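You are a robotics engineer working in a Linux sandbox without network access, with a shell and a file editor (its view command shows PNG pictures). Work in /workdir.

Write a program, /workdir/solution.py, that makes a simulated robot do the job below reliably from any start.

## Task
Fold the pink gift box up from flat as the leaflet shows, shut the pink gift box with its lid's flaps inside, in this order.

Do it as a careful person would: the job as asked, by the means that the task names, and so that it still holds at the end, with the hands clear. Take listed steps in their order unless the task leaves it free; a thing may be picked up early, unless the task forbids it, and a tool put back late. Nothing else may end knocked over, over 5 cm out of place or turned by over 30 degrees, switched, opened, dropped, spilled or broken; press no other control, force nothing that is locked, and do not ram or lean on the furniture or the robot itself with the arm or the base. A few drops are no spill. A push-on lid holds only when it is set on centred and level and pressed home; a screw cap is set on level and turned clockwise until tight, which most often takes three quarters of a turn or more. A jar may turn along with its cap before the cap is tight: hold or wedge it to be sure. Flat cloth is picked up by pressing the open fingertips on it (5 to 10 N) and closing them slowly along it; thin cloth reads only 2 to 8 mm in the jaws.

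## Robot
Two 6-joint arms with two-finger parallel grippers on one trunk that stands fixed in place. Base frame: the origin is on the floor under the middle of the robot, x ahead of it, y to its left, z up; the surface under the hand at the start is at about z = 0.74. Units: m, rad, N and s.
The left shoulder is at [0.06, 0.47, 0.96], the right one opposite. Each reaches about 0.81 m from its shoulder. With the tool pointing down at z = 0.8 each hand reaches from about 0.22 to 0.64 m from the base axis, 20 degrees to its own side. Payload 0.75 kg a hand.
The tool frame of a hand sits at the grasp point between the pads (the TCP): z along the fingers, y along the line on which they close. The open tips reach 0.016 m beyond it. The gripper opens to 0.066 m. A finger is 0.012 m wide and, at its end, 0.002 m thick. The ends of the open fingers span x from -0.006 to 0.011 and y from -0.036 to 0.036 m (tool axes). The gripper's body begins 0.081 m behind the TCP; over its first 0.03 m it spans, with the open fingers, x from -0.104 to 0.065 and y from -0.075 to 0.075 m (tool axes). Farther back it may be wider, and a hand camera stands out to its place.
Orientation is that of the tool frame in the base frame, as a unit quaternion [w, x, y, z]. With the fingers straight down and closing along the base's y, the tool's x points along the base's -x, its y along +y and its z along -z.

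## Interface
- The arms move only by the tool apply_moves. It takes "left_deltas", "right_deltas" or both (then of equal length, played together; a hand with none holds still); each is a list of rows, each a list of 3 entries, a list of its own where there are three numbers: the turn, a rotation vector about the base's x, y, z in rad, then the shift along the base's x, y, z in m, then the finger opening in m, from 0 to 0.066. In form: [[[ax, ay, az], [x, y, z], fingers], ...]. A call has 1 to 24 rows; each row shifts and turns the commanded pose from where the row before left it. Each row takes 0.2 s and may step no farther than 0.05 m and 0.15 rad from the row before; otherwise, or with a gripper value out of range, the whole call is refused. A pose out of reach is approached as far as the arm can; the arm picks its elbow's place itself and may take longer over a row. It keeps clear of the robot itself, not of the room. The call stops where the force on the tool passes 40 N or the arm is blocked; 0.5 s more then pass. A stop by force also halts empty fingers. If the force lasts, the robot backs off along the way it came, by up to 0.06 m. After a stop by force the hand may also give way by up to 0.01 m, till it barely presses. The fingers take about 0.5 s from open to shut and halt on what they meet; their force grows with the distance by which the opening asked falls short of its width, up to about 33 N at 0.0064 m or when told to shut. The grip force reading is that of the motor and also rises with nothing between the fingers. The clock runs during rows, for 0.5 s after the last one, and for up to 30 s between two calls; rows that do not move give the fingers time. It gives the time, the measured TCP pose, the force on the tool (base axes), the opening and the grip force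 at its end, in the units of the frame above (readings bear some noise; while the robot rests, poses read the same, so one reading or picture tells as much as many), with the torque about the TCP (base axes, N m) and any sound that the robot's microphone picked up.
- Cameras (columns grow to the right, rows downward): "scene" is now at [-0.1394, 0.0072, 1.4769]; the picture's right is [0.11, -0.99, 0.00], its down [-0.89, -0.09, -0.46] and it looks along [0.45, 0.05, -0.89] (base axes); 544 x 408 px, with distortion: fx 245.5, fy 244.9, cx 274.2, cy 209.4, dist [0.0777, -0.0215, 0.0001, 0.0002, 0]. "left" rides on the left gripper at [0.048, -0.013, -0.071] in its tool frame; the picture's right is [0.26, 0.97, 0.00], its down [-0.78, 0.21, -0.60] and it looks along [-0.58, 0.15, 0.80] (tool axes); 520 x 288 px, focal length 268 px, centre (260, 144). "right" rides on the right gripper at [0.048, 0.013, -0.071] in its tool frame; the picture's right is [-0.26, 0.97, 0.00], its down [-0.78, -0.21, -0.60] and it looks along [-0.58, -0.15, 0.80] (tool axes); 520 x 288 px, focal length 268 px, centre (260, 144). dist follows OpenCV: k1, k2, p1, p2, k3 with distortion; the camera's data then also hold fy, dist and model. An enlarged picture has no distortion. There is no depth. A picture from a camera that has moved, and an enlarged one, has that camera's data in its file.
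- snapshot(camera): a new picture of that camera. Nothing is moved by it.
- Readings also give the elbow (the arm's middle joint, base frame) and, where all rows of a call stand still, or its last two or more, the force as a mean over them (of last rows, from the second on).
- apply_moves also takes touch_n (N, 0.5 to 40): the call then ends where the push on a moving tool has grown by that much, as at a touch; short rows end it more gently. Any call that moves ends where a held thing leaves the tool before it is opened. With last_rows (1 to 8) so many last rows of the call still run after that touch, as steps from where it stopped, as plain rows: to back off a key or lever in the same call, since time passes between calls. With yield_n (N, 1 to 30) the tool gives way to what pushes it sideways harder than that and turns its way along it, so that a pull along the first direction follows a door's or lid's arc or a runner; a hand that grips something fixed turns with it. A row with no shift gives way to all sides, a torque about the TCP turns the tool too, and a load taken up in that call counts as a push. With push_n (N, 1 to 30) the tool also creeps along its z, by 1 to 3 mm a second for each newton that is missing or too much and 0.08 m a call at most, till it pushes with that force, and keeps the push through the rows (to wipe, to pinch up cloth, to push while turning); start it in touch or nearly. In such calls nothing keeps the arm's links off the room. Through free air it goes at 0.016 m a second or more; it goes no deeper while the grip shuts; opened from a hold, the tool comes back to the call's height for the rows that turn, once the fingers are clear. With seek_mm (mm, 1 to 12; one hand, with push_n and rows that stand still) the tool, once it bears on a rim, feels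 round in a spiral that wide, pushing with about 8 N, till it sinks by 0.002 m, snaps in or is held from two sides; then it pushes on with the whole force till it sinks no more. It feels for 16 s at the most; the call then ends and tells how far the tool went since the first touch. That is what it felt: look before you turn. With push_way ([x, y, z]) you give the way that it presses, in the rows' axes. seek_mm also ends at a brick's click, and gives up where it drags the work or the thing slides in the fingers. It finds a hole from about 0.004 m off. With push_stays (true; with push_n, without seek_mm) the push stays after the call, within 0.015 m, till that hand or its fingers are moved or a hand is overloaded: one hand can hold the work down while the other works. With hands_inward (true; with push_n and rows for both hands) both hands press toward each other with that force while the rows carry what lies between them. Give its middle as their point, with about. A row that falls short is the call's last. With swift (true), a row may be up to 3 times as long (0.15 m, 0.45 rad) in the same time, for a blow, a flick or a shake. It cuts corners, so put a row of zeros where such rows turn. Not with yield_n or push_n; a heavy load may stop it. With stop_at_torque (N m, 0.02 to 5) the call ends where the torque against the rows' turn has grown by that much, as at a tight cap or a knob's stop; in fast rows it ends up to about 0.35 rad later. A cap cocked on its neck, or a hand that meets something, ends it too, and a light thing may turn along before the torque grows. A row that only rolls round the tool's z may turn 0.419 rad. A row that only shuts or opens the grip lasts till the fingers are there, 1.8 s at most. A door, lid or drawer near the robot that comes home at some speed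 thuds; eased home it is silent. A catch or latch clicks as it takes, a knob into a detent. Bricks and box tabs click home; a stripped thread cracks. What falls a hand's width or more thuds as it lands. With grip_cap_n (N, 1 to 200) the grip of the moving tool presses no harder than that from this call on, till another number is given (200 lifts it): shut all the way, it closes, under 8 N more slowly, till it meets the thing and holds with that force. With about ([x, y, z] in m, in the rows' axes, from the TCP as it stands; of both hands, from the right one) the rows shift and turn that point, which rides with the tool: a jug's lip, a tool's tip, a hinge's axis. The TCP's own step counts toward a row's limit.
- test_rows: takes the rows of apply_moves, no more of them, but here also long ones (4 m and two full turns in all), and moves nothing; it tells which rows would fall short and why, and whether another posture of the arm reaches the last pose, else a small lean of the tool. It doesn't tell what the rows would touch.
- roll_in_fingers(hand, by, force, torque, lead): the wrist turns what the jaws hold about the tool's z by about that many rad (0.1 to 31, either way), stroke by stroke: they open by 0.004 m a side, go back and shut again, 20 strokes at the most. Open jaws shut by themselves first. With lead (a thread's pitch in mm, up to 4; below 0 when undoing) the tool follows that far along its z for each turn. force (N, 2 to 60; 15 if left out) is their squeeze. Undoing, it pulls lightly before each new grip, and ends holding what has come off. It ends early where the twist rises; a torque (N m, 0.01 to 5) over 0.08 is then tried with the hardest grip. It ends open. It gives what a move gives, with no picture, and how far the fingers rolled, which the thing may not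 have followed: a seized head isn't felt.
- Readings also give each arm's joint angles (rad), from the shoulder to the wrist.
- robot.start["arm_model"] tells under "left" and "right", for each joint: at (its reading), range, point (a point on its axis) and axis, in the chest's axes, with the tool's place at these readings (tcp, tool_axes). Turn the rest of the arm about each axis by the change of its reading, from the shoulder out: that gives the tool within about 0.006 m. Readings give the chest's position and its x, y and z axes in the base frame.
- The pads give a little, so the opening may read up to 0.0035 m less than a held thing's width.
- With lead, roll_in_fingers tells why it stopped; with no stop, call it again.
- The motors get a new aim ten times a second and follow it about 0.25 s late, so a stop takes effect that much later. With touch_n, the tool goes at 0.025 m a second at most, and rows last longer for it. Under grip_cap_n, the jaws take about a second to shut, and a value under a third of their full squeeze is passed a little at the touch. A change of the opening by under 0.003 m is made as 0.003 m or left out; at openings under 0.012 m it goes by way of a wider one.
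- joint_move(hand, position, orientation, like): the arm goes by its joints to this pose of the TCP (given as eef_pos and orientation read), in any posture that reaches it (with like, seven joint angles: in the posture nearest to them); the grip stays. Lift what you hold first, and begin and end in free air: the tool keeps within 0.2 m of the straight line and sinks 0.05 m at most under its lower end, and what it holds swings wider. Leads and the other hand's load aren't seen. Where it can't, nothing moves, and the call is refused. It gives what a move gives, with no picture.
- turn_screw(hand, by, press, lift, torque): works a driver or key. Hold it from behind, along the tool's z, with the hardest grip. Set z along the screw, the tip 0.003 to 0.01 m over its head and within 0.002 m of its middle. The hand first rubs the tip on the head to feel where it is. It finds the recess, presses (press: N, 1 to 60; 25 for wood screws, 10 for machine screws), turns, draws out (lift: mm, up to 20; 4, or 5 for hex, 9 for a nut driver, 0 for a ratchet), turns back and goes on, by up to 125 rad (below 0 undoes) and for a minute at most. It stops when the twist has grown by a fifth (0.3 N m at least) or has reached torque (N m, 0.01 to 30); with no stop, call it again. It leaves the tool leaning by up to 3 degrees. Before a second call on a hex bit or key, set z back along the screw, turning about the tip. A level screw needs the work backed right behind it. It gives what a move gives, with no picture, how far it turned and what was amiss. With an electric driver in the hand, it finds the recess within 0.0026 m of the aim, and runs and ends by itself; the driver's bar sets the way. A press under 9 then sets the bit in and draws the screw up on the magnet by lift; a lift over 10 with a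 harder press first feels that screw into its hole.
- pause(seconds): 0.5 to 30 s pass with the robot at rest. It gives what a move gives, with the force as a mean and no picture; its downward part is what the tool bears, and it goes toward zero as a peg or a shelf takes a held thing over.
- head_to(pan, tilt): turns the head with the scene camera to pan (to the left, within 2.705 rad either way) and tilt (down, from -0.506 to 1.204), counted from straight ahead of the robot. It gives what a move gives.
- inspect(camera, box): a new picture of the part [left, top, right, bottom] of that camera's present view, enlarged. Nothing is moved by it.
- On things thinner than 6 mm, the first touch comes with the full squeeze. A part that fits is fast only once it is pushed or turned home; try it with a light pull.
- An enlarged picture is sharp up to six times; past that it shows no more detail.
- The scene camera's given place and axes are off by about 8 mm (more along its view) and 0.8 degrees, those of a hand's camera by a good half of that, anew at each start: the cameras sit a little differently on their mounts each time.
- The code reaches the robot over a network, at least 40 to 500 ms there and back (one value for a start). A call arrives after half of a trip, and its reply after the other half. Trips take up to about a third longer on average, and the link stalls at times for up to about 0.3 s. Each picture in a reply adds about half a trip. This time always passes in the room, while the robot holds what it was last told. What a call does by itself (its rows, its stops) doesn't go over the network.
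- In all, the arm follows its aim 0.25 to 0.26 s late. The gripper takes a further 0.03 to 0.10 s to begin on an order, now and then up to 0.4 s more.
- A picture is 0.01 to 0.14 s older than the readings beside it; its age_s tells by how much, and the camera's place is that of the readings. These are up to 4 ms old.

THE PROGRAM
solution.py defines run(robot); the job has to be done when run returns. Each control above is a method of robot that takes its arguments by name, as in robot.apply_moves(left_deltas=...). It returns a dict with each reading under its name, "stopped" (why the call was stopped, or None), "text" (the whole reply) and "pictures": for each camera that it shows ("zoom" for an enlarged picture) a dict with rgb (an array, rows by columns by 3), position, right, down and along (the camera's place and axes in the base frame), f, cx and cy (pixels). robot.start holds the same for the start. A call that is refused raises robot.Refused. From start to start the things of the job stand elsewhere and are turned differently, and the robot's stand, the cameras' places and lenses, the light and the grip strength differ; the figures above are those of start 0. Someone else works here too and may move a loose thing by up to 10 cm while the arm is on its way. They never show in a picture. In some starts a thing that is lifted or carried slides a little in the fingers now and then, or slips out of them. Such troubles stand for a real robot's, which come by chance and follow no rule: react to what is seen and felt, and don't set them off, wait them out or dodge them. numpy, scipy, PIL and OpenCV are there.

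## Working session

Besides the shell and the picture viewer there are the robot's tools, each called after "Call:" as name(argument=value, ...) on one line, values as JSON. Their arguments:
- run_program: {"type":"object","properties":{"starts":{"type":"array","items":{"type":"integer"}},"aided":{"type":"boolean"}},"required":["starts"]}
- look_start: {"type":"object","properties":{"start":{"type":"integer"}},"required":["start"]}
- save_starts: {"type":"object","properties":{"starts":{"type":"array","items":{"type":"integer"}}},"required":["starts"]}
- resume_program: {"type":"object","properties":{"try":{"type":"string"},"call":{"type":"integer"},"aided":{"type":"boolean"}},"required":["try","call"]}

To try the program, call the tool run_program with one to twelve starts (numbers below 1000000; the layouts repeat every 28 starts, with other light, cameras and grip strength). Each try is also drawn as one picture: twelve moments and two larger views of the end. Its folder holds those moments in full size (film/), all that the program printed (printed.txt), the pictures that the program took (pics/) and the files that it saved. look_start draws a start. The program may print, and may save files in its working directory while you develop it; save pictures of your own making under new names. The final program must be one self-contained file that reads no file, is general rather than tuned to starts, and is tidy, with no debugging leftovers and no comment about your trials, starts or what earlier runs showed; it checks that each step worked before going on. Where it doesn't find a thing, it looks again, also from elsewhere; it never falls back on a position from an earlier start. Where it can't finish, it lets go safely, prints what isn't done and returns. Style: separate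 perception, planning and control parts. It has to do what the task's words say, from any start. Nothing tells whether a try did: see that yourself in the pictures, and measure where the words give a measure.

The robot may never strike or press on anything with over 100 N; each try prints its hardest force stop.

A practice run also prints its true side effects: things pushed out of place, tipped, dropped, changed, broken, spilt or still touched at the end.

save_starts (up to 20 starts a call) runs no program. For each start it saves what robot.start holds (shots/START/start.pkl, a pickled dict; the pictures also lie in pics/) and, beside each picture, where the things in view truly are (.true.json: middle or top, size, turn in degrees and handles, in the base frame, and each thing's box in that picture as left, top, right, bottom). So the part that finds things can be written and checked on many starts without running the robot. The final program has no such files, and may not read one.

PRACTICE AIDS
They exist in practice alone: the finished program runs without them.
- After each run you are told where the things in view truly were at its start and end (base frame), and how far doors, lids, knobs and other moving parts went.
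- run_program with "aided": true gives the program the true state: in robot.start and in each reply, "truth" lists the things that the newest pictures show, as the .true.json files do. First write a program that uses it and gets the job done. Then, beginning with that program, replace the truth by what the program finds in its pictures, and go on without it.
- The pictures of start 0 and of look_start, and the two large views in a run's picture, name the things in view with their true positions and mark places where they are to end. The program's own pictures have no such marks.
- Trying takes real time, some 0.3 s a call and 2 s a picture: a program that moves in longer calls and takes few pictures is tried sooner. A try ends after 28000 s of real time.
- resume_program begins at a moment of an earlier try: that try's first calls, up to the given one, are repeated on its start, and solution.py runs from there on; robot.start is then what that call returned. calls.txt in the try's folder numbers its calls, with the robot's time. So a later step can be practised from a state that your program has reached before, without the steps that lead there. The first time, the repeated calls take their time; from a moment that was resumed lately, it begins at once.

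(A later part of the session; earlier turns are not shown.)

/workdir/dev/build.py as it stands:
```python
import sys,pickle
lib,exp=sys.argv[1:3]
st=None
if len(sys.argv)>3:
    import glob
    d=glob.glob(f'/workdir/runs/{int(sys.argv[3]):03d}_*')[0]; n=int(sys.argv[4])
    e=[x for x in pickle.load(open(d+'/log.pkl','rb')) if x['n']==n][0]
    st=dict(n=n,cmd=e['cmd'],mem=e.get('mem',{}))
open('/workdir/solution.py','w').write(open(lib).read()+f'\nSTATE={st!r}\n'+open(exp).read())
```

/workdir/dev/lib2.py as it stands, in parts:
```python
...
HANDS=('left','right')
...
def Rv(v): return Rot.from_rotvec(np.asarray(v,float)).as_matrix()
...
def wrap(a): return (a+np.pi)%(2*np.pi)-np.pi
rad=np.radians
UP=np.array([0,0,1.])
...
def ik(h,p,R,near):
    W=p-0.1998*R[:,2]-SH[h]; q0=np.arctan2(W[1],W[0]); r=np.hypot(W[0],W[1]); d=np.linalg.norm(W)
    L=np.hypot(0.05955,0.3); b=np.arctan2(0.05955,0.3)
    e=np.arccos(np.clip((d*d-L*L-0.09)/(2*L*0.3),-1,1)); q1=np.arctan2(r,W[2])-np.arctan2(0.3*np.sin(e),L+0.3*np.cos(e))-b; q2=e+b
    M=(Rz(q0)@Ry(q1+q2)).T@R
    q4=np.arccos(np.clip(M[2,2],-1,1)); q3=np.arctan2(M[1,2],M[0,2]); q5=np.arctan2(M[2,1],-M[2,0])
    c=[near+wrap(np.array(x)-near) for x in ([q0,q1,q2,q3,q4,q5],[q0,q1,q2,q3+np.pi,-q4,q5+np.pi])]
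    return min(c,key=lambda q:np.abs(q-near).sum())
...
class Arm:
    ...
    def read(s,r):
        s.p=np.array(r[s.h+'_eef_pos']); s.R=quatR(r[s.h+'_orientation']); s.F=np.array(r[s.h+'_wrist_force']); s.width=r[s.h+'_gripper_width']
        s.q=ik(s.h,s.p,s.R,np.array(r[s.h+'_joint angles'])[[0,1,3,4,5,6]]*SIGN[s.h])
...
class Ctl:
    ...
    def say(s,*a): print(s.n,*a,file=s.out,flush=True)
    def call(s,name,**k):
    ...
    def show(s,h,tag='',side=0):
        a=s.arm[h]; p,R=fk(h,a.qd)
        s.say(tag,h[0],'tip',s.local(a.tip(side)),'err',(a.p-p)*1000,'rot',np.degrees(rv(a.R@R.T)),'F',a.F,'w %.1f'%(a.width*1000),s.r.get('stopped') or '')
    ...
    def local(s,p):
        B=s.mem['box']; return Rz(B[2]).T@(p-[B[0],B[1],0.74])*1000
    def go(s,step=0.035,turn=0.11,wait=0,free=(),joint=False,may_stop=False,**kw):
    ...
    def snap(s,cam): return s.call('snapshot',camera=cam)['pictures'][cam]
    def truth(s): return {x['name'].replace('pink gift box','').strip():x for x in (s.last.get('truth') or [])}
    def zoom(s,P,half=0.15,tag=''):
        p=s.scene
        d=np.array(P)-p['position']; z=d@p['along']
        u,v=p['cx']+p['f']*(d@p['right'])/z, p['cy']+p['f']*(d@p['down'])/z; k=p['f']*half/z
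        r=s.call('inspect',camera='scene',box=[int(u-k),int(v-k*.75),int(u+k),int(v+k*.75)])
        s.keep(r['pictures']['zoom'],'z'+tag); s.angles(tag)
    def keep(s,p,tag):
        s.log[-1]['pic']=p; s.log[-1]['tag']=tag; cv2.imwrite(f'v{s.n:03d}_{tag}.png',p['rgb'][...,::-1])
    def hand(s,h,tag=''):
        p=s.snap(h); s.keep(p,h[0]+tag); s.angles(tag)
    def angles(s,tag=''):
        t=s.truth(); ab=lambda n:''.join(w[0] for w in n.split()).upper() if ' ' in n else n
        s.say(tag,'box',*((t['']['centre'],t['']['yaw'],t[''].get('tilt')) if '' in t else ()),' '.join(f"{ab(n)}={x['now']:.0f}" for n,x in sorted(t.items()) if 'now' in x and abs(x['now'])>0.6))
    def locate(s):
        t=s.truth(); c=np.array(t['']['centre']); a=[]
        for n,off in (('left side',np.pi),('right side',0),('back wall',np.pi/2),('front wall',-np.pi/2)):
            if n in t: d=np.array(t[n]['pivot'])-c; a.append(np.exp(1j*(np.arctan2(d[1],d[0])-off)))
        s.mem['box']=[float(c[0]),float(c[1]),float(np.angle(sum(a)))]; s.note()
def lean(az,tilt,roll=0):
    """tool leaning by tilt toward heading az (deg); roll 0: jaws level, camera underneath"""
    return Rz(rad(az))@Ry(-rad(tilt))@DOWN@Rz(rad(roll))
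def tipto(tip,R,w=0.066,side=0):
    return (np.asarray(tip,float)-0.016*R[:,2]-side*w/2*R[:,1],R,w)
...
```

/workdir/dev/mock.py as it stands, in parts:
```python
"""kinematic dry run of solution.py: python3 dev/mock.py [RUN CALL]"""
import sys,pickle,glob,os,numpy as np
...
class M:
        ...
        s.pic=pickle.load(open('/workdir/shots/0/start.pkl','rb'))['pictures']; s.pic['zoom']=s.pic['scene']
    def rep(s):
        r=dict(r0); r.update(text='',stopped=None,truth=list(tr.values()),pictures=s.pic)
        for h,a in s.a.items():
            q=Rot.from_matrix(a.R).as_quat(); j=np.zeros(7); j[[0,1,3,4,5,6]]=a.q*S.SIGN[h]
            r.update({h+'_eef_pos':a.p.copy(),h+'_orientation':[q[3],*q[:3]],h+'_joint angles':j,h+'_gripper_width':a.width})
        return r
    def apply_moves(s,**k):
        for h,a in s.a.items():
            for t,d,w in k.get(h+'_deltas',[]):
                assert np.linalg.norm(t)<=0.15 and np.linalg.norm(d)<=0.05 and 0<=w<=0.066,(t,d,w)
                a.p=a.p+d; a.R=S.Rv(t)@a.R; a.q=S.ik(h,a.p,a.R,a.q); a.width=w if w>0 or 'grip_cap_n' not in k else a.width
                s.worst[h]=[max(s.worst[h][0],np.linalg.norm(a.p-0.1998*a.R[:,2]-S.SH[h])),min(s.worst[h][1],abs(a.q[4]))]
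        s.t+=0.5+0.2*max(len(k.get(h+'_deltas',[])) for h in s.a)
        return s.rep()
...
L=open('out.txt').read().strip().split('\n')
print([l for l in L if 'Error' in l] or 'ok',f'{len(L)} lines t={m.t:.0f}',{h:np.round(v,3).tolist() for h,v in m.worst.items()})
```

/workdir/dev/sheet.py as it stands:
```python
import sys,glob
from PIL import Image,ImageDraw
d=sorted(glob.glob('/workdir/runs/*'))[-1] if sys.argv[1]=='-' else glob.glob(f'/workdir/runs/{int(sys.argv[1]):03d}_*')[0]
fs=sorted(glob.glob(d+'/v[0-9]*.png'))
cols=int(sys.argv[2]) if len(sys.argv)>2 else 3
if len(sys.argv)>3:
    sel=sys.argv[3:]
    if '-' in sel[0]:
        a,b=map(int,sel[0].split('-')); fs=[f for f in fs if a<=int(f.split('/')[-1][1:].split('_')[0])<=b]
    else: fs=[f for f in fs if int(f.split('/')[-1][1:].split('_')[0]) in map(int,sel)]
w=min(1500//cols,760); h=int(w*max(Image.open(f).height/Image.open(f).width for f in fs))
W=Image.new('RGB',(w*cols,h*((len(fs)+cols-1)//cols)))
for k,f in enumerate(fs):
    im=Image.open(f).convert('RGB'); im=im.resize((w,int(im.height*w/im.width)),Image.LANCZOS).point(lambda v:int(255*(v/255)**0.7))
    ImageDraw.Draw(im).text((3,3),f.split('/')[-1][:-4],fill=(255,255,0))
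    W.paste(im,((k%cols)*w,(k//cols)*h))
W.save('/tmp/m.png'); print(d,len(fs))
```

Call:
resume_program(try="runs/018_start0", call=48, aided=true)

```text
start 0: the program ran to its end; ended at 149 s after 27 calls; force stops 0; side effects: none; picture: runs/019_start0/film.png
truly, at the start (base frame, m): pink gift box middle [0.471, 0.002, 0.741], turned -1.0 degrees; pink gift box left front ear middle [0.356, -0.096, 0.741], turned to -0.0 degrees (shut 90.0, open 0.0); pink gift box inner wall middle [0.468, -0.146, 0.741], turned to 0.0 degrees (shut 90.0, open 0.0); pink gift box wall top middle [0.468, -0.122, 0.741], turned to -0.0 degrees (shut 90.0, open 0.0); pink gift box left back ear middle [0.36, 0.102, 0.741], turned to 0.0 degrees (shut 90.0, open 0.0); pink gift box front wall middle [0.469, -0.097, 0.741], turned to -0.0 degrees (shut 90.0, open 0.0); pink gift box left lid wing middle [0.372, 0.198, 0.741], turned to 0.0 degrees (shut 90.0, open 0.0); pink gift box left side middle [0.358, 0.004, 0.741], turned to 0.0 degrees (shut 90.0, open 0.0); pink gift box back wall middle [0.473, 0.1, 0.741], turned to -0.0 degrees (shut 90.0, open 0.0); pink gift box lid middle [0.475, 0.193, 0.741], turned to 0.0 degrees (shut 90.0, open 0.0); pink gift box right front ear middle [0.582, -0.101, 0.741], turned to -0.0 degrees (shut 90.0, open 0.0); pink gift box lid flap middle [0.477, 0.281, 0.741], turned to 0.0 degrees (shut 90.0, open 0.0); pink gift box right side middle [0.584, -0.001, 0.741], turned to 0.0 degrees (shut 90.0, open 0.0); pink gift box right back ear middle [0.586, 0.097, 0.741], turned to 0.0 degrees (shut 90.0, open 0.0); pink gift box right lid wing middle [0.579, 0.193, 0.741], turned to 0.0 degrees (shut 90.0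, open 0.0); leaflet middle [0.743, -0.09, 0.873], turned -89.0 degrees
truly, at the end (base frame, m): pink gift box middle [0.425, 0.024, 0.742], turned 4.0 degrees; pink gift box left side middle [0.328, 0.016, 0.763], turned to 75.9 degrees (shut 90.0, open 0.0); pink gift box left front ear middle [0.335, -0.084, 0.762], turned to -1.4 degrees (shut 90.0, open 0.0); pink gift box front wall middle [0.432, -0.074, 0.741], turned to 0.0 degrees (shut 90.0, open 0.0); pink gift box lid middle [0.41, 0.215, 0.741], turned to 0.0 degrees (shut 90.0, open 0.0); pink gift box wall top middle [0.434, -0.099, 0.742], turned to 1.2 degrees (shut 90.0, open 0.0); pink gift box left back ear middle [0.321, 0.114, 0.762], turned to -0.6 degrees (shut 90.0, open 0.0); pink gift box inner wall middle [0.436, -0.123, 0.743], turned to 1.2 degrees (shut 90.0, open 0.0); pink gift box lid flap middle [0.403, 0.303, 0.742], turned to 0.2 degrees (shut 90.0, open 0.0); pink gift box left lid wing middle [0.307, 0.209, 0.742], turned to 0.5 degrees (shut 90.0, open 0.0); pink gift box back wall middle [0.417, 0.122, 0.742], turned to -0.0 degrees (shut 90.0, open 0.0); pink gift box right lid wing middle [0.513, 0.225, 0.742], turned to 0.2 degrees (shut 90.0, open 0.0); pink gift box right back ear middle [0.53, 0.13, 0.742], turned to 0.8 degrees (shut 90.0, open 0.0); pink gift box right side middle [0.538, 0.033, 0.742], turned to 0.6 degrees (shut 90.0, open 0.0); pink gift box right front ear middle [0.545, -0.068, 0.742], turned to 0.9 degrees (shut 90.0, open 0.0); blue vent cap middle [0.495, 0.56, 0.748], turned -90.0 degrees
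truly, parts that move: pink gift box left front ear turns from 90 (shut) to 0 (open) degrees: -0 at the start, -5.1 to 0.1 on the way, -1.4 at the end; pink gift box inner wall turns from 90 (shut) to 0 (open) degrees: 0 at the start, 0 to 2.7 on the way, 1.2 at the end; pink gift box wall top turns from 90 (shut) to 0 (open) degrees: -0 at the start, -0 to 13.9 on the way, 1.2 at the end; pink gift box left back ear turns from 90 (shut) to 0 (open) degrees: 0 at the start, -4.9 to 0 on the way, -0.6 at the end; pink gift box front wall turns from 90 (shut) to 0 (open) degrees: -0 at the start, -10.1 to 1.6 on the way, 0 at the end; pink gift box left lid wing turns from 90 (shut) to 0 (open) degrees: 0 at the start, 0 to 0.6 on the way, 0.5 at the end; pink gift box left side turns from 90 (shut) to 0 (open) degrees: 0 at the start, 0 to 138.8 on the way, 75.9 at the end; pink gift box back wall turns from 90 (shut) to 0 (open) degrees: -0 at the start, -1.7 to 2.3 on the way, -0 at the end
```

```bash
cd /workdir && dev/o; python3 dev/sheet.py - 4
```

```text
50 box [0.433, -0.004, 0.741] 1.0 0 LS=109 RBE=1
52 held box [0.432, -0.005, 0.741] 1.0 0 LS=110 RBE=1
55 off box [0.433, -0.005, 0.742] 1.0 0 LS=65 RBE=1
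57 later box [0.433, -0.005, 0.742] 1.0 0 LS=65 RBE=1
60 r tip [-86. -44.1 26.8] err [3.2 0.9 1.3] rot [0.3 -0.3 -0.5] F [-5.8 -5.5 5.3] w 1.8 
61 box [0.43, -0.001, 0.742] 3.0 1 BW=-1 LS=95 RBE=1
62 r tip [-75.9 -38.2 22.6] err [1.4 6.5 -0.9] rot [1.9 -0.3 -0.9] F [-8.3 -4.7 4.7] w 1.8 
63 125 box [0.429, 0.001, 0.744] 3.0 2 BW=-1 FW=2 LFE=-1 LS=125 RBE=1
66 off box [0.424, 0.008, 0.741] 4.0 0 FW=1 LFE=-1 LS=70 RBE=1
69 r tip [-86.6 -44.7 26.3] err [2.6 0.4 0.8] rot [0.4 -0.6 -0.4] F [-6.5 -5.2 3.9] w 1.8 
70 box [0.42, 0.013, 0.743] 6.0 1 BW=-1 LFE=-1 LS=95 RBE=1
71 r tip [-63.3 -32.5 34.] err [6.9 12.2 16.8] rot [5.9 -4.5 -0.5] F [-10.1 -7.2 20.8] w 2.1 
72 146 box [0.429, 0.021, 0.763] 5.0 6 BW=-2 FW=-10 IW=3 LBE=-5 LFE=-5 LS=139 RBE=1 WT=14
75 off box [0.425, 0.024, 0.742] 4.0 0 IW=1 LFE=-1 LS=76 RBE=1 WT=1
/workdir/runs/019_start0 10
```

```bash
cd /workdir && cat > dev/e12.py <<'EOF'
def hold(c,h,p,R,F=15):
    a=c.arm[h]
    c.go(**{h:tipto(p+UP*0.06,R,0)},joint=True,free=True,wait=1); c.go(**{h:tipto(p+UP*0.02,R,0)},free=True)
    c.go(**{h:tipto(p+UP*0.003,R,0)},step=0.006); a.push=-F*UP; c.go(**{h:(None,)}); c.show(h,'hold')
def main(c):
    P,V=c.P,c.V; c.hand('right'); c.locate(); h='right'; a=c.arm[h]; yaw=np.degrees(c.mem['box'][2])
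    R=lean(90+yaw,22)
    c.go(right=tipto(P(-115,-45,80),R,0),joint=True,free=True,wait=2)
    hold(c,'left',P(10,40,3),lean(-70+yaw,35))
    def arc(al,r=32,o=5): return tipto(P(-91.5-r*np.cos(rad(al))-o*np.sin(rad(al)),-45,3+r*np.sin(rad(al))-o*np.cos(rad(al))),R,0)
    c.go(right=arc(50),free=True)
    for top,t in ((160,0),(178,0),(178,20)):
        c.go(right=[arc(al) for al in np.linspace(70,top,9)],step=0.012,may_stop=True); c.show(h); c.hand(h,str(top))
        if t: c.call('pause',seconds=t)
        c.go(right=[arc(al,35) for al in np.linspace(top,55,5)]); c.hand(h,'off')
    c.go(right=tipto(P(-115,-110,70),R,0),free=True)
    def ear(al,r=35,o=6): return tipto(P(-91.5+r*np.sin(rad(al))-o*np.cos(rad(al)),-73.2-r*np.cos(rad(al))-o*np.sin(rad(al)),22),R,0)
    c.go(right=ear(-25),free=True)
    for top in (120,150):
        c.go(right=[ear(al) for al in np.linspace(0 if top==120 else 50,top,9)],step=0.012,may_stop=True); c.show(h); c.zoom(P(-50,-50,0),0.15,str(top))
        c.go(right=[ear(al) for al in np.linspace(top,30,5)]); c.zoom(P(-50,-50,0),0.15,'off')
EOF
dev/b e12 19 75
```

```text
ok 17 lines t=32 {'left': [0.437, 0.264], 'right': [0.505, 0.526]}
```

Call:
resume_program(try="runs/019_start0", call=75, aided=true)

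```text
start 0: the program ran to its end; ended at 202 s after 25 calls; force stops 1, the hardest at 40 N; side effects: gift box is still touched; gift box left front ear is still touched; picture: runs/020_start0/film.png
truly, at the start (base frame, m): pink gift box middle [0.471, 0.002, 0.741], turned -1.0 degrees; pink gift box left front ear middle [0.356, -0.096, 0.741], turned to -0.0 degrees (shut 90.0, open 0.0); pink gift box inner wall middle [0.468, -0.146, 0.741], turned to 0.0 degrees (shut 90.0, open 0.0); pink gift box wall top middle [0.468, -0.122, 0.741], turned to -0.0 degrees (shut 90.0, open 0.0); pink gift box left back ear middle [0.36, 0.102, 0.741], turned to 0.0 degrees (shut 90.0, open 0.0); pink gift box front wall middle [0.469, -0.097, 0.741], turned to -0.0 degrees (shut 90.0, open 0.0); pink gift box left lid wing middle [0.372, 0.198, 0.741], turned to 0.0 degrees (shut 90.0, open 0.0); pink gift box left side middle [0.358, 0.004, 0.741], turned to 0.0 degrees (shut 90.0, open 0.0); pink gift box back wall middle [0.473, 0.1, 0.741], turned to -0.0 degrees (shut 90.0, open 0.0); pink gift box lid middle [0.475, 0.193, 0.741], turned to 0.0 degrees (shut 90.0, open 0.0); pink gift box right front ear middle [0.582, -0.101, 0.741], turned to -0.0 degrees (shut 90.0, open 0.0); pink gift box lid flap middle [0.477, 0.281, 0.741], turned to 0.0 degrees (shut 90.0, open 0.0); pink gift box right side middle [0.584, -0.001, 0.741], turned to 0.0 degrees (shut 90.0, open 0.0); pink gift box right back ear middle [0.586, 0.097, 0.741], turned to 0.0 degrees (shut 90.0, open 0.0); pink gift box right lid wing middle [0.579, 0.193, 0.741], turned to 0.0 degrees (shut 90.0, open 0.0); leaflet middle [0.743, -0.09, 0.873], turned -89.0 degrees
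truly, at the end (base frame, m): pink gift box middle [0.431, 0.026, 0.741], turned 5.0 degrees; pink gift box left front ear middle [0.329, -0.079, 0.76], turned to -37.9 degrees (shut 90.0, open 0.0); pink gift box back wall middle [0.422, 0.124, 0.742], turned to 0.1 degrees (shut 90.0, open 0.0); pink gift box left side middle [0.337, 0.017, 0.763], turned to 81.7 degrees (shut 90.0, open 0.0); pink gift box left back ear middle [0.313, 0.107, 0.76], turned to -40.5 degrees (shut 90.0, open 0.0); pink gift box right side middle [0.544, 0.037, 0.742], turned to 0.6 degrees (shut 90.0, open 0.0); pink gift box right back ear middle [0.534, 0.134, 0.742], turned to 0.8 degrees (shut 90.0, open 0.0); pink gift box wall top middle [0.443, -0.097, 0.742], turned to 1.1 degrees (shut 90.0, open 0.0); pink gift box front wall middle [0.44, -0.072, 0.742], turned to 0.1 degrees (shut 90.0, open 0.0); pink gift box inner wall middle [0.445, -0.121, 0.743], turned to 1.1 degrees (shut 90.0, open 0.0); pink gift box lid middle [0.413, 0.216, 0.742], turned to -0.1 degrees (shut 90.0, open 0.0); pink gift box left lid wing middle [0.31, 0.209, 0.742], turned to 0.5 degrees (shut 90.0, open 0.0); pink gift box right lid wing middle [0.515, 0.229, 0.742], turned to 0.2 degrees (shut 90.0, open 0.0); pink gift box right front ear middle [0.553, -0.063, 0.742], turned to 0.9 degrees (shut 90.0, open 0.0); pink gift box lid flap middle [0.404, 0.305, 0.742], turned to 0.2 degrees (shut 90.0, open 0.0); leaflet middle [0.743, -0.09, 0.873], turned -89.0 degrees
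truly, parts that move: pink gift box left front ear turns from 90 (shut) to 0 (open) degrees: -0 at the start, -71.4 to -0 on the way, -37.9 at the end; pink gift box inner wall turns from 90 (shut) to 0 (open) degrees: 0 at the start, 0 to 2.7 on the way, 1.1 at the end; pink gift box wall top turns from 90 (shut) to 0 (open) degrees: -0 at the start, -0 to 13.9 on the way, 1.1 at the end; pink gift box left back ear turns from 90 (shut) to 0 (open) degrees: 0 at the start, -71.3 to 0.1 on the way, -40.5 at the end; pink gift box front wall turns from 90 (shut) to 0 (open) degrees: -0 at the start, -10.1 to 1.6 on the way, 0.1 at the end; pink gift box left lid wing turns from 90 (shut) to 0 (open) degrees: 0 at the start, 0 to 0.6 on the way, 0.5 at the end; pink gift box left side turns from 90 (shut) to 0 (open) degrees: 0 at the start, 0 to 158.3 on the way, 81.7 at the end; pink gift box back wall turns from 90 (shut) to 0 (open) degrees: -0 at the start, -1.7 to 0.2 on the way, 0.1 at the end
```

```bash
cd /workdir && dev/o; python3 dev/sheet.py - 4
```

```text
77 box [0.425, 0.024, 0.742] 4.0 0 IW=1 LFE=-1 LS=76 RBE=1 RFE=1 WT=1
82 hold l tip [13. 39.8 9.2] err [2.7 0.1 3.1] rot [-0.3 -0.9 0.5] F [8.6 -8.5 15.4] w 0.0 
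84 r tip [-72.4 -37.8 23.6] err [-9.5 6.4 4.9] rot [0.2 0.8 0.6] F [-13.9 -13.1 13.8] w 0.0 
85 160 box [0.428, 0.021, 0.741] 5.0 0 IW=1 LBE=-11 LFE=-11 LS=140 RBE=1 RFE=1 WT=1
87 off box [0.428, 0.022, 0.741] 5.0 0 IW=1 LS=79 RBE=1 RFE=1 WT=1
88 r tip [-75. -29.8 20.4] err [-16. 13.9 11.3] rot [0.5 0.9 1.1] F [-15.6 -13.6 24.6] w 0.0 
89 178 box [0.428, 0.022, 0.741] 5.0 0 IW=1 LBE=-16 LFE=-16 LS=143 RBE=1 RFE=1 WT=1
91 off box [0.428, 0.023, 0.741] 5.0 0 IW=1 LBE=-6 LFE=-6 LS=82 RBE=1 RFE=1 WT=1
92 r tip [-70.3 -33.8 21.3] err [-11.1 10.3 12.2] rot [0.5 0.8 0.7] F [-17. -17.1 23.8] w 0.0 
93 178 box [0.428, 0.023, 0.741] 5.0 0 IW=1 LBE=-24 LFE=-24 LS=146 RBE=1 RFE=1 WT=1
96 off box [0.429, 0.025, 0.741] 6.0 0 IW=1 LBE=-40 LFE=-40 LS=95 RBE=1 RFE=1 WT=1
98 !! stopped in row 2 (right hand): the force on the tool passed its limit at 40 N 
98 ValueError: stopped
100 box [0.431, 0.026, 0.741] 5.0 0 IW=1 LBE=-40 LFE=-38 LS=82 RBE=1 RFE=1 WT=1
/workdir/runs/020_start0 8
```

```bash
cd /workdir && cat > dev/prim.py <<'EOF'
def hold(c,h,p,R,F=15):
    a=c.arm[h]
    c.go(**{h:tipto(p+UP*0.07,R,0)},joint=True,free=True,wait=1); c.go(**{h:tipto(p+UP*0.02,R,0)},free=True)
    c.go(**{h:tipto(p+UP*0.003,R,0)},step=0.006); a.push=-F*UP; c.go(**{h:(None,)})
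def leave(c,h,dz=0.07):
    a=c.arm[h]; a.push=0*UP; c.go(**{h:[(a.p+UP*0.02,),(a.p+UP*dz,)]},free=True)
def relocate(c):
    c.scene=c.snap('scene'); c.locate()
def drag(c,goal):
    P=c.P; pts={'left':(-40,170),'right':(-40,-50)}; R={'left':lean(-70,20),'right':lean(70,25)}
    T=lambda z:{h:tipto(P(*pts[h],z),R[h],0) for h in HANDS}
    c.go(**T(60),joint=True,free=True,wait=1); c.go(**T(22),free=True); c.go(**T(6),step=0.006)
    for h in HANDS: c.arm[h].push=-9*UP
    c.go(**T(6)); off={h:c.arm[h].p-T(6)[h][0] for h in HANDS}; c.mem['box']=list(goal); extra={h:0*UP for h in HANDS}
    for k in range(3):
        c.go(**{h:(T(6)[h][0]+off[h]+extra[h],) for h in HANDS},step=0.012)
        e={h:(T(6)[h][0]+off[h]-c.arm[h].p)*[1,1,0] for h in HANDS}; c.say('drag',*[e[h]*1000 for h in HANDS])
        if max(np.linalg.norm(v) for v in e.values())<0.004: break
        for h in HANDS: extra[h]=extra[h]+e[h]
    for h in HANDS: c.arm[h].push=0*UP
    c.go(**{h:(c.arm[h].p,) for h in HANDS}); c.go(**{h:(c.arm[h].p+UP*0.08,) for h in HANDS},free=True); relocate(c)
def pinch(c,h,H,out,L,toward,ln,F=16,margin=0.5,cap=8,top=48,name=''):
    a=c.arm[h]; axis=np.cross(out,UP)
    R1=lean(np.degrees(np.arctan2(toward[1],toward[0])),0); sd=np.sign(R1[:,1]@out)
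    Rof=lambda b:Rv(axis*rad(b))@Rv(np.cross(toward,UP)*rad(ln(b)))@R1
    w0=0.066 if L>40 else (L+27)/1000; d=w0*1000-L-6
    low=lambda R:0.016*R[:,2]+0.006*np.sign(-R[2,0])*min(1,abs(R[2,0])*10)*R[:,0]
    def pose(b,I,w,cmd=None): R=Rof(b); return I-low(R)+sd*w/2*R[:,1],R,w if cmd is None else cmd
    tips=lambda:[a.p+low(a.R)+s*sd*a.width/2*a.R[:,1] for s in (-1,1)]
    I=H-out*d/1000; b0=-7; z0=w0*np.sin(rad(-b0))
    c.go(**{h:pose(b0,I+UP*0.06,w0)},joint=True,free=True,wait=1)
    c.go(**{h:pose(b0,I+UP*0.022,w0)},free=True)
    c.go(**{h:pose(b0,I+UP*(z0-0.002),w0)},step=0.006)
    a.push=-F*UP; c.go(**{h:(None,)}); ti,to=tips(); z_out=to[2]; z_in0=ti[2]
    I=np.r_[ti[:2],min(z_in0,z_out+0.003)] if to[2]>0.737 else ti
    c.go(**{h:[pose(b,I+UP*max(0,w0*np.sin(rad(-b))-0.003)*(to[2]>0.737),w0) for b in (-4,-1,2)]}); ti,to=tips(); z_in=ti[2]; I=ti
    b_now=np.degrees(np.arcsin((to[2]-ti[2])/a.width)); bs=np.degrees(np.arcsin((z_out+margin/1000-z_in)/w0))
    c.say(name,'z_out %.1f z_in0 %.1f z_in %.1f b_now %.1f b* %.1f'%((z_out-.74)*1e3,(z_in0-.74)*1e3,(z_in-.74)*1e3,b_now,bs))
    b=2
    for k in range(3):
        b+=bs-b_now; c.go(**{h:pose(b,I,w0)},turn=0.04); ti,to=tips(); b_now=np.degrees(np.arcsin((to[2]-ti[2])/a.width))
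        if abs(b_now-bs)<0.3: break
    w1=(L+3)/1000
    c.go(**{h:pose(b,I,w0-0.006,w1)},wait=4,grip_cap_n=cap); ti,to=tips()
    c.say('  k',k,'b %.1f'%b_now,'shut w %.1f f %.1f'%(a.width*1000,c.r[h+'_finger_force']),'zi %.1f zo %.1f'%((ti[2]-z_in)*1e3,(to[2]-z_out)*1e3))
    I=np.r_[ti[:2],z_in]
    for bs in ((b+3,b+7,b+12),(16,22,28),np.linspace(33,top,4)):
        w=a.width; c.go(**{h:[pose(x,I,w,w1) for x in bs]}); c.hand(h,'  w %.1f f %.1f'%(a.width*1000,c.r[h+'_finger_force']))
    a.push=0*UP; c.go(**{h:[(a.p-a.R[:,2]*0.015+out*0.005,),(a.p-a.R[:,2]*0.015+UP*0.06,)]},free=True); c.hand(h,'  off')
EOF
cat > dev/e13.py <<'EOF'
def main(c):
    P,V=c.P,c.V
    drag(c,(0.425,-0.06,0))
    pinch(c,'right',P(91.5,-45,0),V(1,0,0),43.3,V(0,1,0),lambda b:15*np.clip(1.1-b/40,0,1),name='RS'); relocate(c)
    pinch(c,'right',P(0,-126.4,0),V(0,-1,0),41.6,V(1,0,0),lambda b:0,name='IW',top=36); relocate(c)
    pinch(c,'left',P(87,205,0),V(1,0,0),35,V(0,-1,0),lambda b:5,name='RLW',margin=1); relocate(c)
    pinch(c,'left',P(0,262.7,0),V(0,1,0),35,V(1,0,0),lambda b:0,name='LF',margin=0); relocate(c)
EOF
sed -i 's/open(lib).read()+/open(lib).read()+open("\/workdir\/dev\/prim.py").read()+/' dev/build.py; sed -i "s/s.keep(p,h\[0\]+tag)/s.keep(p,h[0])/" dev/lib2.py; dev/b e13
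```

```text
['12 ValueError: right unreachable [579.6 -44.  812.9] [ 0.6  1.3  0.2  0.3  1.6 -0.9]'] 5 lines t=11 {'left': [0.502, 0.4], 'right': [0.501, 0.287]}
```

```bash
cd /workdir && sed -i "s/    c.scene=c.snap('scene'); c.locate()/    c.scene=c.snap('scene')\n    if type(c.robot).__name__!='M': c.locate()/" dev/prim.py && dev/b e13
```

```text
ok 27 lines t=73 {'left': [0.581, 0.359], 'right': [0.591, 0.287]}
```

Call:
run_program(starts=[0], aided=true)

```text
start 0: the program ran to its end; ended at 17 s after 14 calls; force stops 0; side effects: none; picture: runs/021_start0/film.png
truly, at the start (base frame, m): pink gift box middle [0.471, 0.002, 0.741], turned -1.0 degrees; pink gift box left front ear middle [0.356, -0.096, 0.741], turned to -0.0 degrees (shut 90.0, open 0.0); pink gift box inner wall middle [0.468, -0.146, 0.741], turned to 0.0 degrees (shut 90.0, open 0.0); pink gift box wall top middle [0.468, -0.122, 0.741], turned to -0.0 degrees (shut 90.0, open 0.0); pink gift box left back ear middle [0.36, 0.102, 0.741], turned to 0.0 degrees (shut 90.0, open 0.0); pink gift box front wall middle [0.469, -0.097, 0.741], turned to -0.0 degrees (shut 90.0, open 0.0); pink gift box left lid wing middle [0.372, 0.198, 0.741], turned to 0.0 degrees (shut 90.0, open 0.0); pink gift box left side middle [0.358, 0.004, 0.741], turned to 0.0 degrees (shut 90.0, open 0.0); pink gift box back wall middle [0.473, 0.1, 0.741], turned to -0.0 degrees (shut 90.0, open 0.0); pink gift box lid middle [0.475, 0.193, 0.741], turned to 0.0 degrees (shut 90.0, open 0.0); pink gift box right front ear middle [0.582, -0.101, 0.741], turned to -0.0 degrees (shut 90.0, open 0.0); pink gift box lid flap middle [0.477, 0.281, 0.741], turned to 0.0 degrees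 (shut 90.0, open 0.0); pink gift box right side middle [0.584, -0.001, 0.741], turned to 0.0 degrees (shut 90.0, open 0.0); pink gift box right back ear middle [0.586, 0.097, 0.741], turned to 0.0 degrees (shut 90.0, open 0.0); pink gift box right lid wing middle [0.579, 0.193, 0.741], turned to 0.0 degrees (shut 90.0, open 0.0); leaflet middle [0.743, -0.09, 0.873], turned -89.0 degrees
truly, at the end (base frame, m): pink gift box middle [0.439, -0.05, 0.742], turned 0.0 degrees; pink gift box lid middle [0.438, 0.141, 0.741], turned to 0.0 degrees (shut 90.0, open 0.0); pink gift box left lid wing middle [0.335, 0.144, 0.742], turned to 0.2 degrees (shut 90.0, open 0.0); pink gift box front wall middle [0.439, -0.148, 0.742], turned to 0.1 degrees (shut 90.0, open 0.0); pink gift box left front ear middle [0.326, -0.151, 0.742], turned to 0.0 degrees (shut 90.0, open 0.0); pink gift box wall top middle [0.439, -0.173, 0.742], turned to -0.0 degrees (shut 90.0, open 0.0); pink gift box back wall middle [0.439, 0.048, 0.742], turned to -0.0 degrees (shut 90.0, open 0.0); pink gift box left back ear middle [0.326, 0.047, 0.742], turned to 0.0 degrees (shut 90.0, open 0.0); pink gift box left side middle [0.326, -0.05, 0.742], turned to 0.1 degrees (shut 90.0, open 0.0); pink gift box inner wall middle [0.439, -0.198, 0.742], turned to -0.0 degrees (shut 90.0, open 0.0); pink gift box lid flap middle [0.438, 0.23, 0.742], turned to 0.4 degrees (shut 90.0, open 0.0); pink gift box right lid wing middle [0.542, 0.144, 0.742], turned to 0.2 degrees (shut 90.0, open 0.0); pink gift box right front ear middle [0.552, -0.15, 0.742], turned to 0.1 degrees (shut 90.0, open 0.0); pink gift box right back ear middle [0.551, 0.048, 0.742], turned to 0.0 degrees (shut 90.0, open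 0.0); pink gift box right side middle [0.552, -0.05, 0.742], turned to 0.1 degrees (shut 90.0, open 0.0); leaflet middle [0.743, -0.09, 0.873], turned -89.0 degrees
truly, parts that move: pink gift box left front ear turns from 90 (shut) to 0 (open) degrees: -0 at the start, -0 to -0 on the way, 0 at the end; pink gift box inner wall turns from 90 (shut) to 0 (open) degrees: 0 at the start, 0 to 0 on the way, -0 at the end; pink gift box wall top turns from 90 (shut) to 0 (open) degrees: -0 at the start, -0 to -0 on the way, -0 at the end; pink gift box left back ear turns from 90 (shut) to 0 (open) degrees: 0 at the start, 0 to 0 on the way, 0 at the end; pink gift box front wall turns from 90 (shut) to 0 (open) degrees: -0 at the start, -0 to 0.1 on the way, 0.1 at the end; pink gift box left lid wing turns from 90 (shut) to 0 (open) degrees: 0 at the start, 0 to 0.2 on the way, 0.2 at the end; pink gift box left side turns from 90 (shut) to 0 (open) degrees: 0 at the start, 0 to 0.1 on the way, 0.1 at the end; pink gift box back wall turns from 90 (shut) to 0 (open) degrees: -0 at the start, -0.1 to -0 on the way, -0 at the end
```

```bash
cd /workdir && dev/o; python3 dev/sheet.py - 4
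```

```text
7 drag [-8.1 -5.2 0.] [5.6 -0.7 0.]
8 drag [-0.4 -4.9 0.] [3.5 -0.2 0.]
9 drag [-0.4 -4.8 0.] [2.3 -0.2 0.]
12 ValueError: right unreachable [548.6 -93.3 812.9] [0.6 1.3 0.2 0.3 1.6 -1.]
14 box [0.439, -0.05, 0.742] 0.0 0 
/workdir/runs/021_start0 1
```

```bash
cd /workdir && python3 - <<'EOF'
s=open('dev/prim.py').read()
s='''def slack(h,poses):
    q=None; m=9
    for p,R,*_ in poses:
        if q is None: q=min((wrap(ik(h,p,R,np.array([0,0.4,1.6,a,b,0]))) for a,b in ((0,1),(0,-1),(2,1),(-2,1))),key=lambda q:3*(q[4]<0)+abs(q[3]))
        q=ik(h,p,R,q); m=min(m,(1.17-q[1])*2,q[2]-0.5,abs(q[4])-0.25,2.0-abs(q[4]),2.8-abs(q[3]),2.8-abs(q[5]))
    return m
def pick(h,cands,fn,enough=0.15):
    return max(cands,key=lambda x:min(enough,slack(h,fn(x))))
'''+s
s=s.replace("def pinch(c,h,H,out,L,toward,ln,F","def pinch(c,h,H,out,L,toward,F")
s=s.replace("Rof=lambda b:Rv(axis*rad(b))@Rv(np.cross(toward,UP)*rad(ln(b)))@R1","ln=[0,0]; Rof=lambda b:Rv(axis*rad(b))@Rv(np.cross(toward,UP)*rad(np.interp(b,(8,top),ln)))@R1")
s=s.replace("    c.go(**{h:pose(b0,I+UP*0.06,w0)},joint","""    def trial(x): ln[:]=x; return [pose(b0,I+UP*0.06,w0)]+[pose(b,I,w0) for b in np.linspace(b0,top,8)]
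    x=pick(h,sorted([(u,v) for u in range(0,41,5) for v in range(0,41,5)],key=lambda x:2*x[0]+abs(x[1]-x[0])),trial); c.say(name,'lean',x,'%.2f'%slack(h,trial(x)))
    c.go(**{h:pose(b0,I+UP*0.06,w0)},joint""")
open('dev/prim.py','w').write(s)
EOF
cat > dev/e13.py <<'EOF'
def main(c):
    P,V=c.P,c.V; relocate(c)
    drag(c,(0.42,-0.065,0))
    pinch(c,'right',P(91.5,-45,0),V(1,0,0),43.3,V(0,1,0),name='RS'); relocate(c)
    pinch(c,'right',P(0,-126.4,0),V(0,-1,0),41.6,V(1,0,0),name='IW',top=36); relocate(c)
    pinch(c,'left',P(87,205,0),V(1,0,0),35,V(0,-1,0),name='RLW',margin=1); relocate(c)
    pinch(c,'left',P(0,262.7,0),V(0,1,0),35,V(1,0,0),name='LF',margin=0); relocate(c)
EOF
dev/b e13 21 11; grep lean /tmp/mock/out.txt
```

```text
ok 31 lines t=70 {'left': [0.582, 0.361], 'right': [0.575, 0.282]}
23 RS lean (20, 0) 0.17
41 IW lean (0, 0) 0.45
59 RLW lean (5, 5) 0.16
77 LF lean (0, 5) 0.21
```

Call:
resume_program(try="runs/021_start0", call=11, aided=true)

```text
start 0: the program ran to its end; ended at 66 s after 47 calls; force stops 0; side effects: none; picture: runs/022_start0/film.png
truly, at the start (base frame, m): pink gift box middle [0.471, 0.002, 0.741], turned -1.0 degrees; pink gift box left front ear middle [0.356, -0.096, 0.741], turned to -0.0 degrees (shut 90.0, open 0.0); pink gift box inner wall middle [0.468, -0.146, 0.741], turned to 0.0 degrees (shut 90.0, open 0.0); pink gift box wall top middle [0.468, -0.122, 0.741], turned to -0.0 degrees (shut 90.0, open 0.0); pink gift box left back ear middle [0.36, 0.102, 0.741], turned to 0.0 degrees (shut 90.0, open 0.0); pink gift box front wall middle [0.469, -0.097, 0.741], turned to -0.0 degrees (shut 90.0, open 0.0); pink gift box left lid wing middle [0.372, 0.198, 0.741], turned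 to 0.0 degrees (shut 90.0, open 0.0); pink gift box left side middle [0.358, 0.004, 0.741], turned to 0.0 degrees (shut 90.0, open 0.0); pink gift box back wall middle [0.473, 0.1, 0.741], turned to -0.0 degrees (shut 90.0, open 0.0); pink gift box lid middle [0.475, 0.193, 0.741], turned to 0.0 degrees (shut 90.0, open 0.0); pink gift box right front ear middle [0.582, -0.101, 0.741], turned to -0.0 degrees (shut 90.0, open 0.0); pink gift box lid flap middle [0.477, 0.281, 0.741], turned to 0.0 degrees (shut 90.0, open 0.0); pink gift box right side middle [0.584, -0.001, 0.741], turned to 0.0 degrees (shut 90.0, open 0.0); pink gift box right back ear middle [0.586, 0.097, 0.741], turned to 0.0 degrees (shut 90.0, open 0.0); pink gift box right lid wing middle [0.579, 0.193, 0.741], turned to 0.0 degrees (shut 90.0, open 0.0); leaflet middle [0.743, -0.09, 0.873], turned -89.0 degrees
truly, at the end (base frame, m): pink gift box middle [0.411, -0.088, 0.742], turned -32.0 degrees; pink gift box front wall middle [0.36, -0.172, 0.742], turned to 0.1 degrees (shut 90.0, open 0.0); pink gift box wall top middle [0.346, -0.193, 0.742], turned to -0.1 degrees (shut 90.0, open 0.0); pink gift box inner wall middle [0.334, -0.214, 0.742], turned to 0.2 degrees (shut 90.0, open 0.0); pink gift box left lid wing middle [0.425, 0.131, 0.742], turned to -0.0 degrees (shut 90.0, open 0.0); pink gift box left back ear middle [0.366, 0.054, 0.742], turned to 0.3 degrees (shut 90.0, open 0.0); pink gift box right front ear middle [0.455, -0.233, 0.742], turned to 1.2 degrees (shut 90.0, open 0.0); pink gift box right side middle [0.507, -0.148, 0.742], turned to 1.0 degrees (shut 90.0, open 0.0); pink gift box lid middle [0.511, 0.075, 0.742], turned to 0.1 degrees (shut 90.0,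 open 0.0); pink gift box left front ear middle [0.262, -0.115, 0.741], turned to -0.1 degrees (shut 90.0, open 0.0); pink gift box back wall middle [0.462, -0.005, 0.742], turned to -0.1 degrees (shut 90.0, open 0.0); pink gift box left side middle [0.315, -0.029, 0.742], turned to -0.0 degrees (shut 90.0, open 0.0); pink gift box lid flap middle [0.557, 0.15, 0.742], turned to 0.3 degrees (shut 90.0, open 0.0); pink gift box right back ear middle [0.558, -0.064, 0.742], turned to 0.2 degrees (shut 90.0, open 0.0); pink gift box right lid wing middle [0.601, 0.023, 0.742], turned to 0.4 degrees (shut 90.0, open 0.0); leaflet middle [0.743, -0.09, 0.873], turned -89.0 degrees
truly, parts that move: pink gift box left front ear turns from 90 (shut) to 0 (open) degrees: -0 at the start, -0.1 to 0.1 on the way, -0.1 at the end; pink gift box inner wall turns from 90 (shut) to 0 (open) degrees: 0 at the start, 0 to 0.3 on the way, 0.2 at the end; pink gift box wall top turns from 90 (shut) to 0 (open) degrees: -0 at the start, -0.2 to 0.1 on the way, -0.1 at the end; pink gift box left back ear turns from 90 (shut) to 0 (open) degrees: 0 at the start, 0 to 0.4 on the way, 0.3 at the end; pink gift box front wall turns from 90 (shut) to 0 (open) degrees: -0 at the start, -0.1 to 0.2 on the way, 0.1 at the end; pink gift box left lid wing turns from 90 (shut) to 0 (open) degrees: 0 at the start, -0.1 to 0.3 on the way, -0 at the end; pink gift box left side turns from 90 (shut) to 0 (open) degrees: 0 at the start, 0 to 0.1 on the way, -0 at the end; pink gift box back wall turns from 90 (shut) to 0 (open) degrees: -0 at the start, -1.3 to -0 on the way, -0.1 at the end
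```

```bash
cd /workdir && dev/o; python3 dev/sheet.py - 4
```

```text
18 drag [-1.3 -4.8 0.] [-0.4 0.5 -0.]
19 drag [-1.2 -3.6 0.] [0.1 1.2 -0.]
22 RS lean (25, 0) 0.16
27 RS z_out 4.6 z_in0 11.3 z_in 6.5 b_now 1.0 b* -1.2
30 k 1 b -1.1 shut w 59.5 f 5.4 zi -0.1 zo 0.7
32 w 49.1 f 0.1 box [0.419, -0.066, 0.741] -1.0 0 RS=1
34 w 45.4 f 0.1 box [0.417, -0.067, 0.741] -1.0 0 RS=1
36 w 44.8 f 0.1 box [0.417, -0.067, 0.741] -1.0 0 RS=1
38 off box [0.401, -0.061, 0.817] -2.0 6 BW=-1 RS=1
39 IW lean (0, 0) 0.40
44 IW z_out 2.0 z_in0 10.2 z_in 4.0 b_now 1.4 b* -1.3
47 k 1 b -1.5 shut w 46.1 f 0.8 zi 0.1 zo 0.5
49 w 45.2 f 0.0 box [0.411, -0.089, 0.742] -32.0 0 RFE=1 RS=1
51 w 44.7 f 0.0 box [0.411, -0.089, 0.742] -32.0 0 RFE=1 RS=1
53 w 44.2 f 0.0 box [0.411, -0.089, 0.742] -32.0 0 RFE=1 RS=1
55 off box [0.411, -0.088, 0.742] -32.0 0 RFE=1 RS=1
56 RLW lean (0, 0) -0.44
56 ValueError: left unreachable [602.3 35.2 812.1] [-0.7 1.3 0.2 -0. 1.8 1.4]
58 box [0.411, -0.088, 0.742] -32.0 0 RFE=1 RS=1
/workdir/runs/022_start0 9
```

```bash
cd /workdir && python3 dev/sheet.py - 3 32 34 36 38 49 58
```

```text
/workdir/runs/022_start0 6
```

View /tmp/m.png

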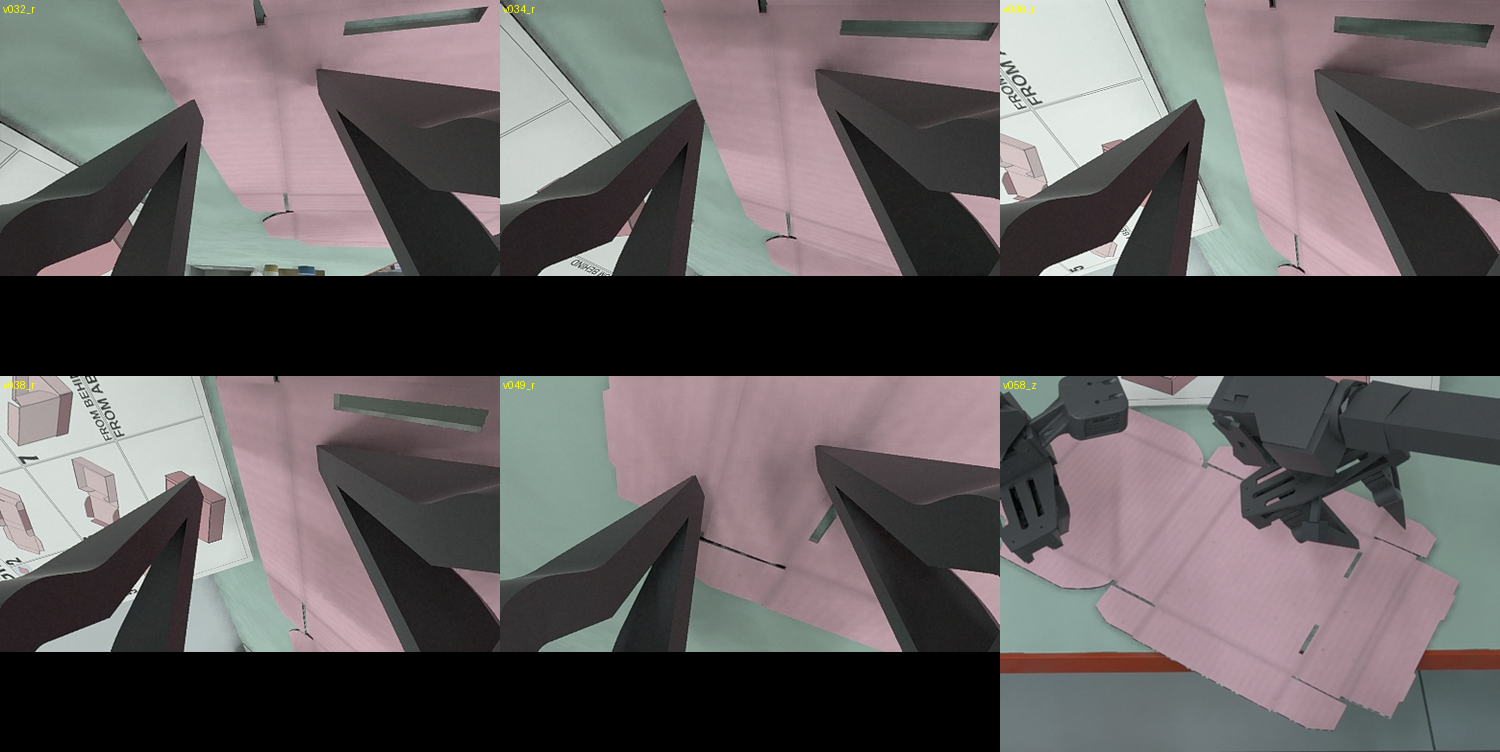

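```bash
cd /workdir && cat > dev/e14.py <<'EOF'
def tools(c,h,H,out,toward,ln):
    a=c.arm[h]; axis=np.cross(out,UP)
    R1=lean(np.degrees(np.arctan2(toward[1],toward[0])),0); sd=np.sign(R1[:,1]@out)
    Rof=lambda b:Rv(axis*rad(b))@Rv(np.cross(toward,UP)*rad(ln))@R1
    low=lambda R:0.016*R[:,2]+0.006*np.sign(-R[2,0])*min(1,abs(R[2,0])*10)*R[:,0]
    def pose(b,I,w,cmd=None,s=-1): R=Rof(b); return I-low(R)-s*sd*w/2*R[:,1],R,w if cmd is None else cmd
    tips=lambda:[a.p+low(a.R)+s*sd*a.width/2*a.R[:,1] for s in (-1,1)]
    return a,pose,tips
def ang(c,h,n):
    p=c.snap(h); c.keep(p,h[0]); return c.truth().get(n,{}).get('now')
def one(c,h,H,out,L,toward,ln,n,F=10,margin=0.3):
    a,pose,tips=tools(c,h,H,out,toward,ln)
    w0=0.066 if L>40 else (L+27)/1000; d=w0*1000-L-5
    I=H-out*d/1000; b0=-7; z0=w0*np.sin(rad(-b0))
    c.go(**{h:pose(b0,I+UP*0.04,w0)},joint=True,free=True,wait=1); c.go(**{h:pose(b0,I+UP*0.022,w0)},free=True)
    c.go(**{h:pose(b0,I+UP*(z0+0.001),w0)},step=0.006)
    a.push=-F*UP; c.go(**{h:(None,)}); ti,to=tips(); z_out=to[2]; I=np.r_[ti[:2],z_out+0.003]
    c.go(**{h:[pose(b,I+UP*max(0,w0*np.sin(rad(-b))-0.003),w0) for b in (-4,-1,2)]}); ti,to=tips(); z_in=ti[2]; I=ti
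    b_now=np.degrees(np.arcsin((to[2]-ti[2])/a.width)); bs=np.degrees(np.arcsin((z_out+margin/1000-z_in)/w0)); b=2
    for k in range(3):
        b+=bs-b_now; c.go(**{h:pose(b,I,w0)},turn=0.04); ti,to=tips(); b_now=np.degrees(np.arcsin((to[2]-ti[2])/a.width))
        if abs(b_now-bs)<0.3: break
    w1=(L+9)/1000
    c.go(**{h:pose(b,I,w0-0.008,w1)},wait=3); ti,to=tips()
    s='zo %.1f zi %.1f | shut w %.1f f %.1f dzi %.1f dzo %.1f'%((z_out-.74)*1e3,(z_in-.74)*1e3,a.width*1000,c.r[h+'_finger_force'],(ti[2]-z_in)*1e3,(to[2]-z_out)*1e3); ang(c,h,n)
    I=np.r_[ti[:2],z_in]; w=a.width
    c.go(**{h:[pose(x,I,w,w1) for x in (b+3,b+7,b+13)]}); c.say('one',n,F,margin,s,'| w %.1f f %.1f'%(a.width*1000,c.r[h+'_finger_force']),'ANGLE',ang(c,h,n))
    c.go(**{h:pose(b+2,I,w,w1)}); a.push=0*UP; c.go(**{h:pose(b+2,I+UP*0.004,w,w0)},wait=1); c.go(**{h:pose(b,I+UP*0.04,w,w0)},free=True); relocate(c)
def two(c,h,H,out,L,toward,ln,n,Fz=4,Fx=6,b=-7):
    a,pose,tips=tools(c,h,H,out,toward,ln); w=0.066
    E=H+out*L/1000; T=lambda x,z:pose(b,E+out*x/1000+UP*z/1000,w,s=1)
    c.go(**{h:T(6,35)},joint=True,free=True,wait=1); c.go(**{h:T(6,15)},free=True); c.go(**{h:T(6,1)},step=0.006)
    a.push=-8*UP; c.go(**{h:(None,)}); to=tips()[1]; z=(to[2]-0.74)*1000; s=str(c.local(to))
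    a.push=-Fz*UP-Fx*out; c.go(**{h:T(-4,z)},step=0.003); s+=str(c.local(tips()[1])); ang(c,h,n)
    a.push=-Fx*out; c.go(**{h:[T(-4,z+2),T(-4,z+6),T(-5,z+12)]}); c.say('two',n,Fz,Fx,b,s,c.local(tips()[1]),'ANGLE',ang(c,h,n))
    a.push=0*UP; c.go(**{h:[T(6,z+10),T(6,35)]},free=True)
def main(c):
    P,V=c.P,c.V; relocate(c); c.angles()
    c.go(right=(c.arm['right'].p+[0,-0.08,0.02],))
    for m in (0.3,-0.3): one(c,'left',P(87,205,0),V(1,0,0),35,V(0,-1,0),5,'right lid wing',margin=m)
    for m in (0.3,-0.3): one(c,'right',P(91.5,-50,0),V(1,0,0),43.3,V(0,1,0),22,'right side',margin=m)
    hold(c,'left',P(30,20,3),lean(-70,35),12)
    for Fz,Fx,b in ((4,6,-7),(2,3,-7),(4,10,-7)):
        two(c,'right',P(91.5,-50,0),V(1,0,0),43.3,V(0,1,0),30,'right side',Fz,Fx,b); relocate(c)
    c.angles()
EOF
dev/b e14 22 21
```

```text
ok 9 lines t=76 {'left': [0.58, 0.411], 'right': [0.568, 0.107]}
```

```bash
cd /workdir && python3 - <<'EOF'
s=open('dev/mock.py').read()
s=s.replace("                s.worst[h]=","                if abs(a.q[4])<0.22: s.low.add((h[0],s.n+1))\n                s.worst[h]=")
s=s.replace("s.t=0;","s.t=0; s.n=n if len(sys.argv)>2 else 0; s.low=set();").replace("    def rep(s):\n","    def rep(s):\n        s.n+=1\n")
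s=s.replace("m.worst.items()})","m.worst.items()},'near singular:',sorted(m.low))")
open('dev/mock.py','w').write(s)
EOF
dev/b e14 22 21
```

```text
ok 9 lines t=76 {'left': [0.58, 0.411], 'right': [0.568, 0.107]} near singular: [('r', 61), ('r', 75)]
```

```bash
cd /workdir && sed -i 's/(b+3,b+7,b+13)/(b+3,b+6,b+10)/; s/V(0,1,0),22,/V(0,1,0),19,/' dev/e14.py && dev/b e14 22 21
```

```text
ok 9 lines t=76 {'left': [0.58, 0.46], 'right': [0.573, 0.217]} near singular: [('r', 61)]
```

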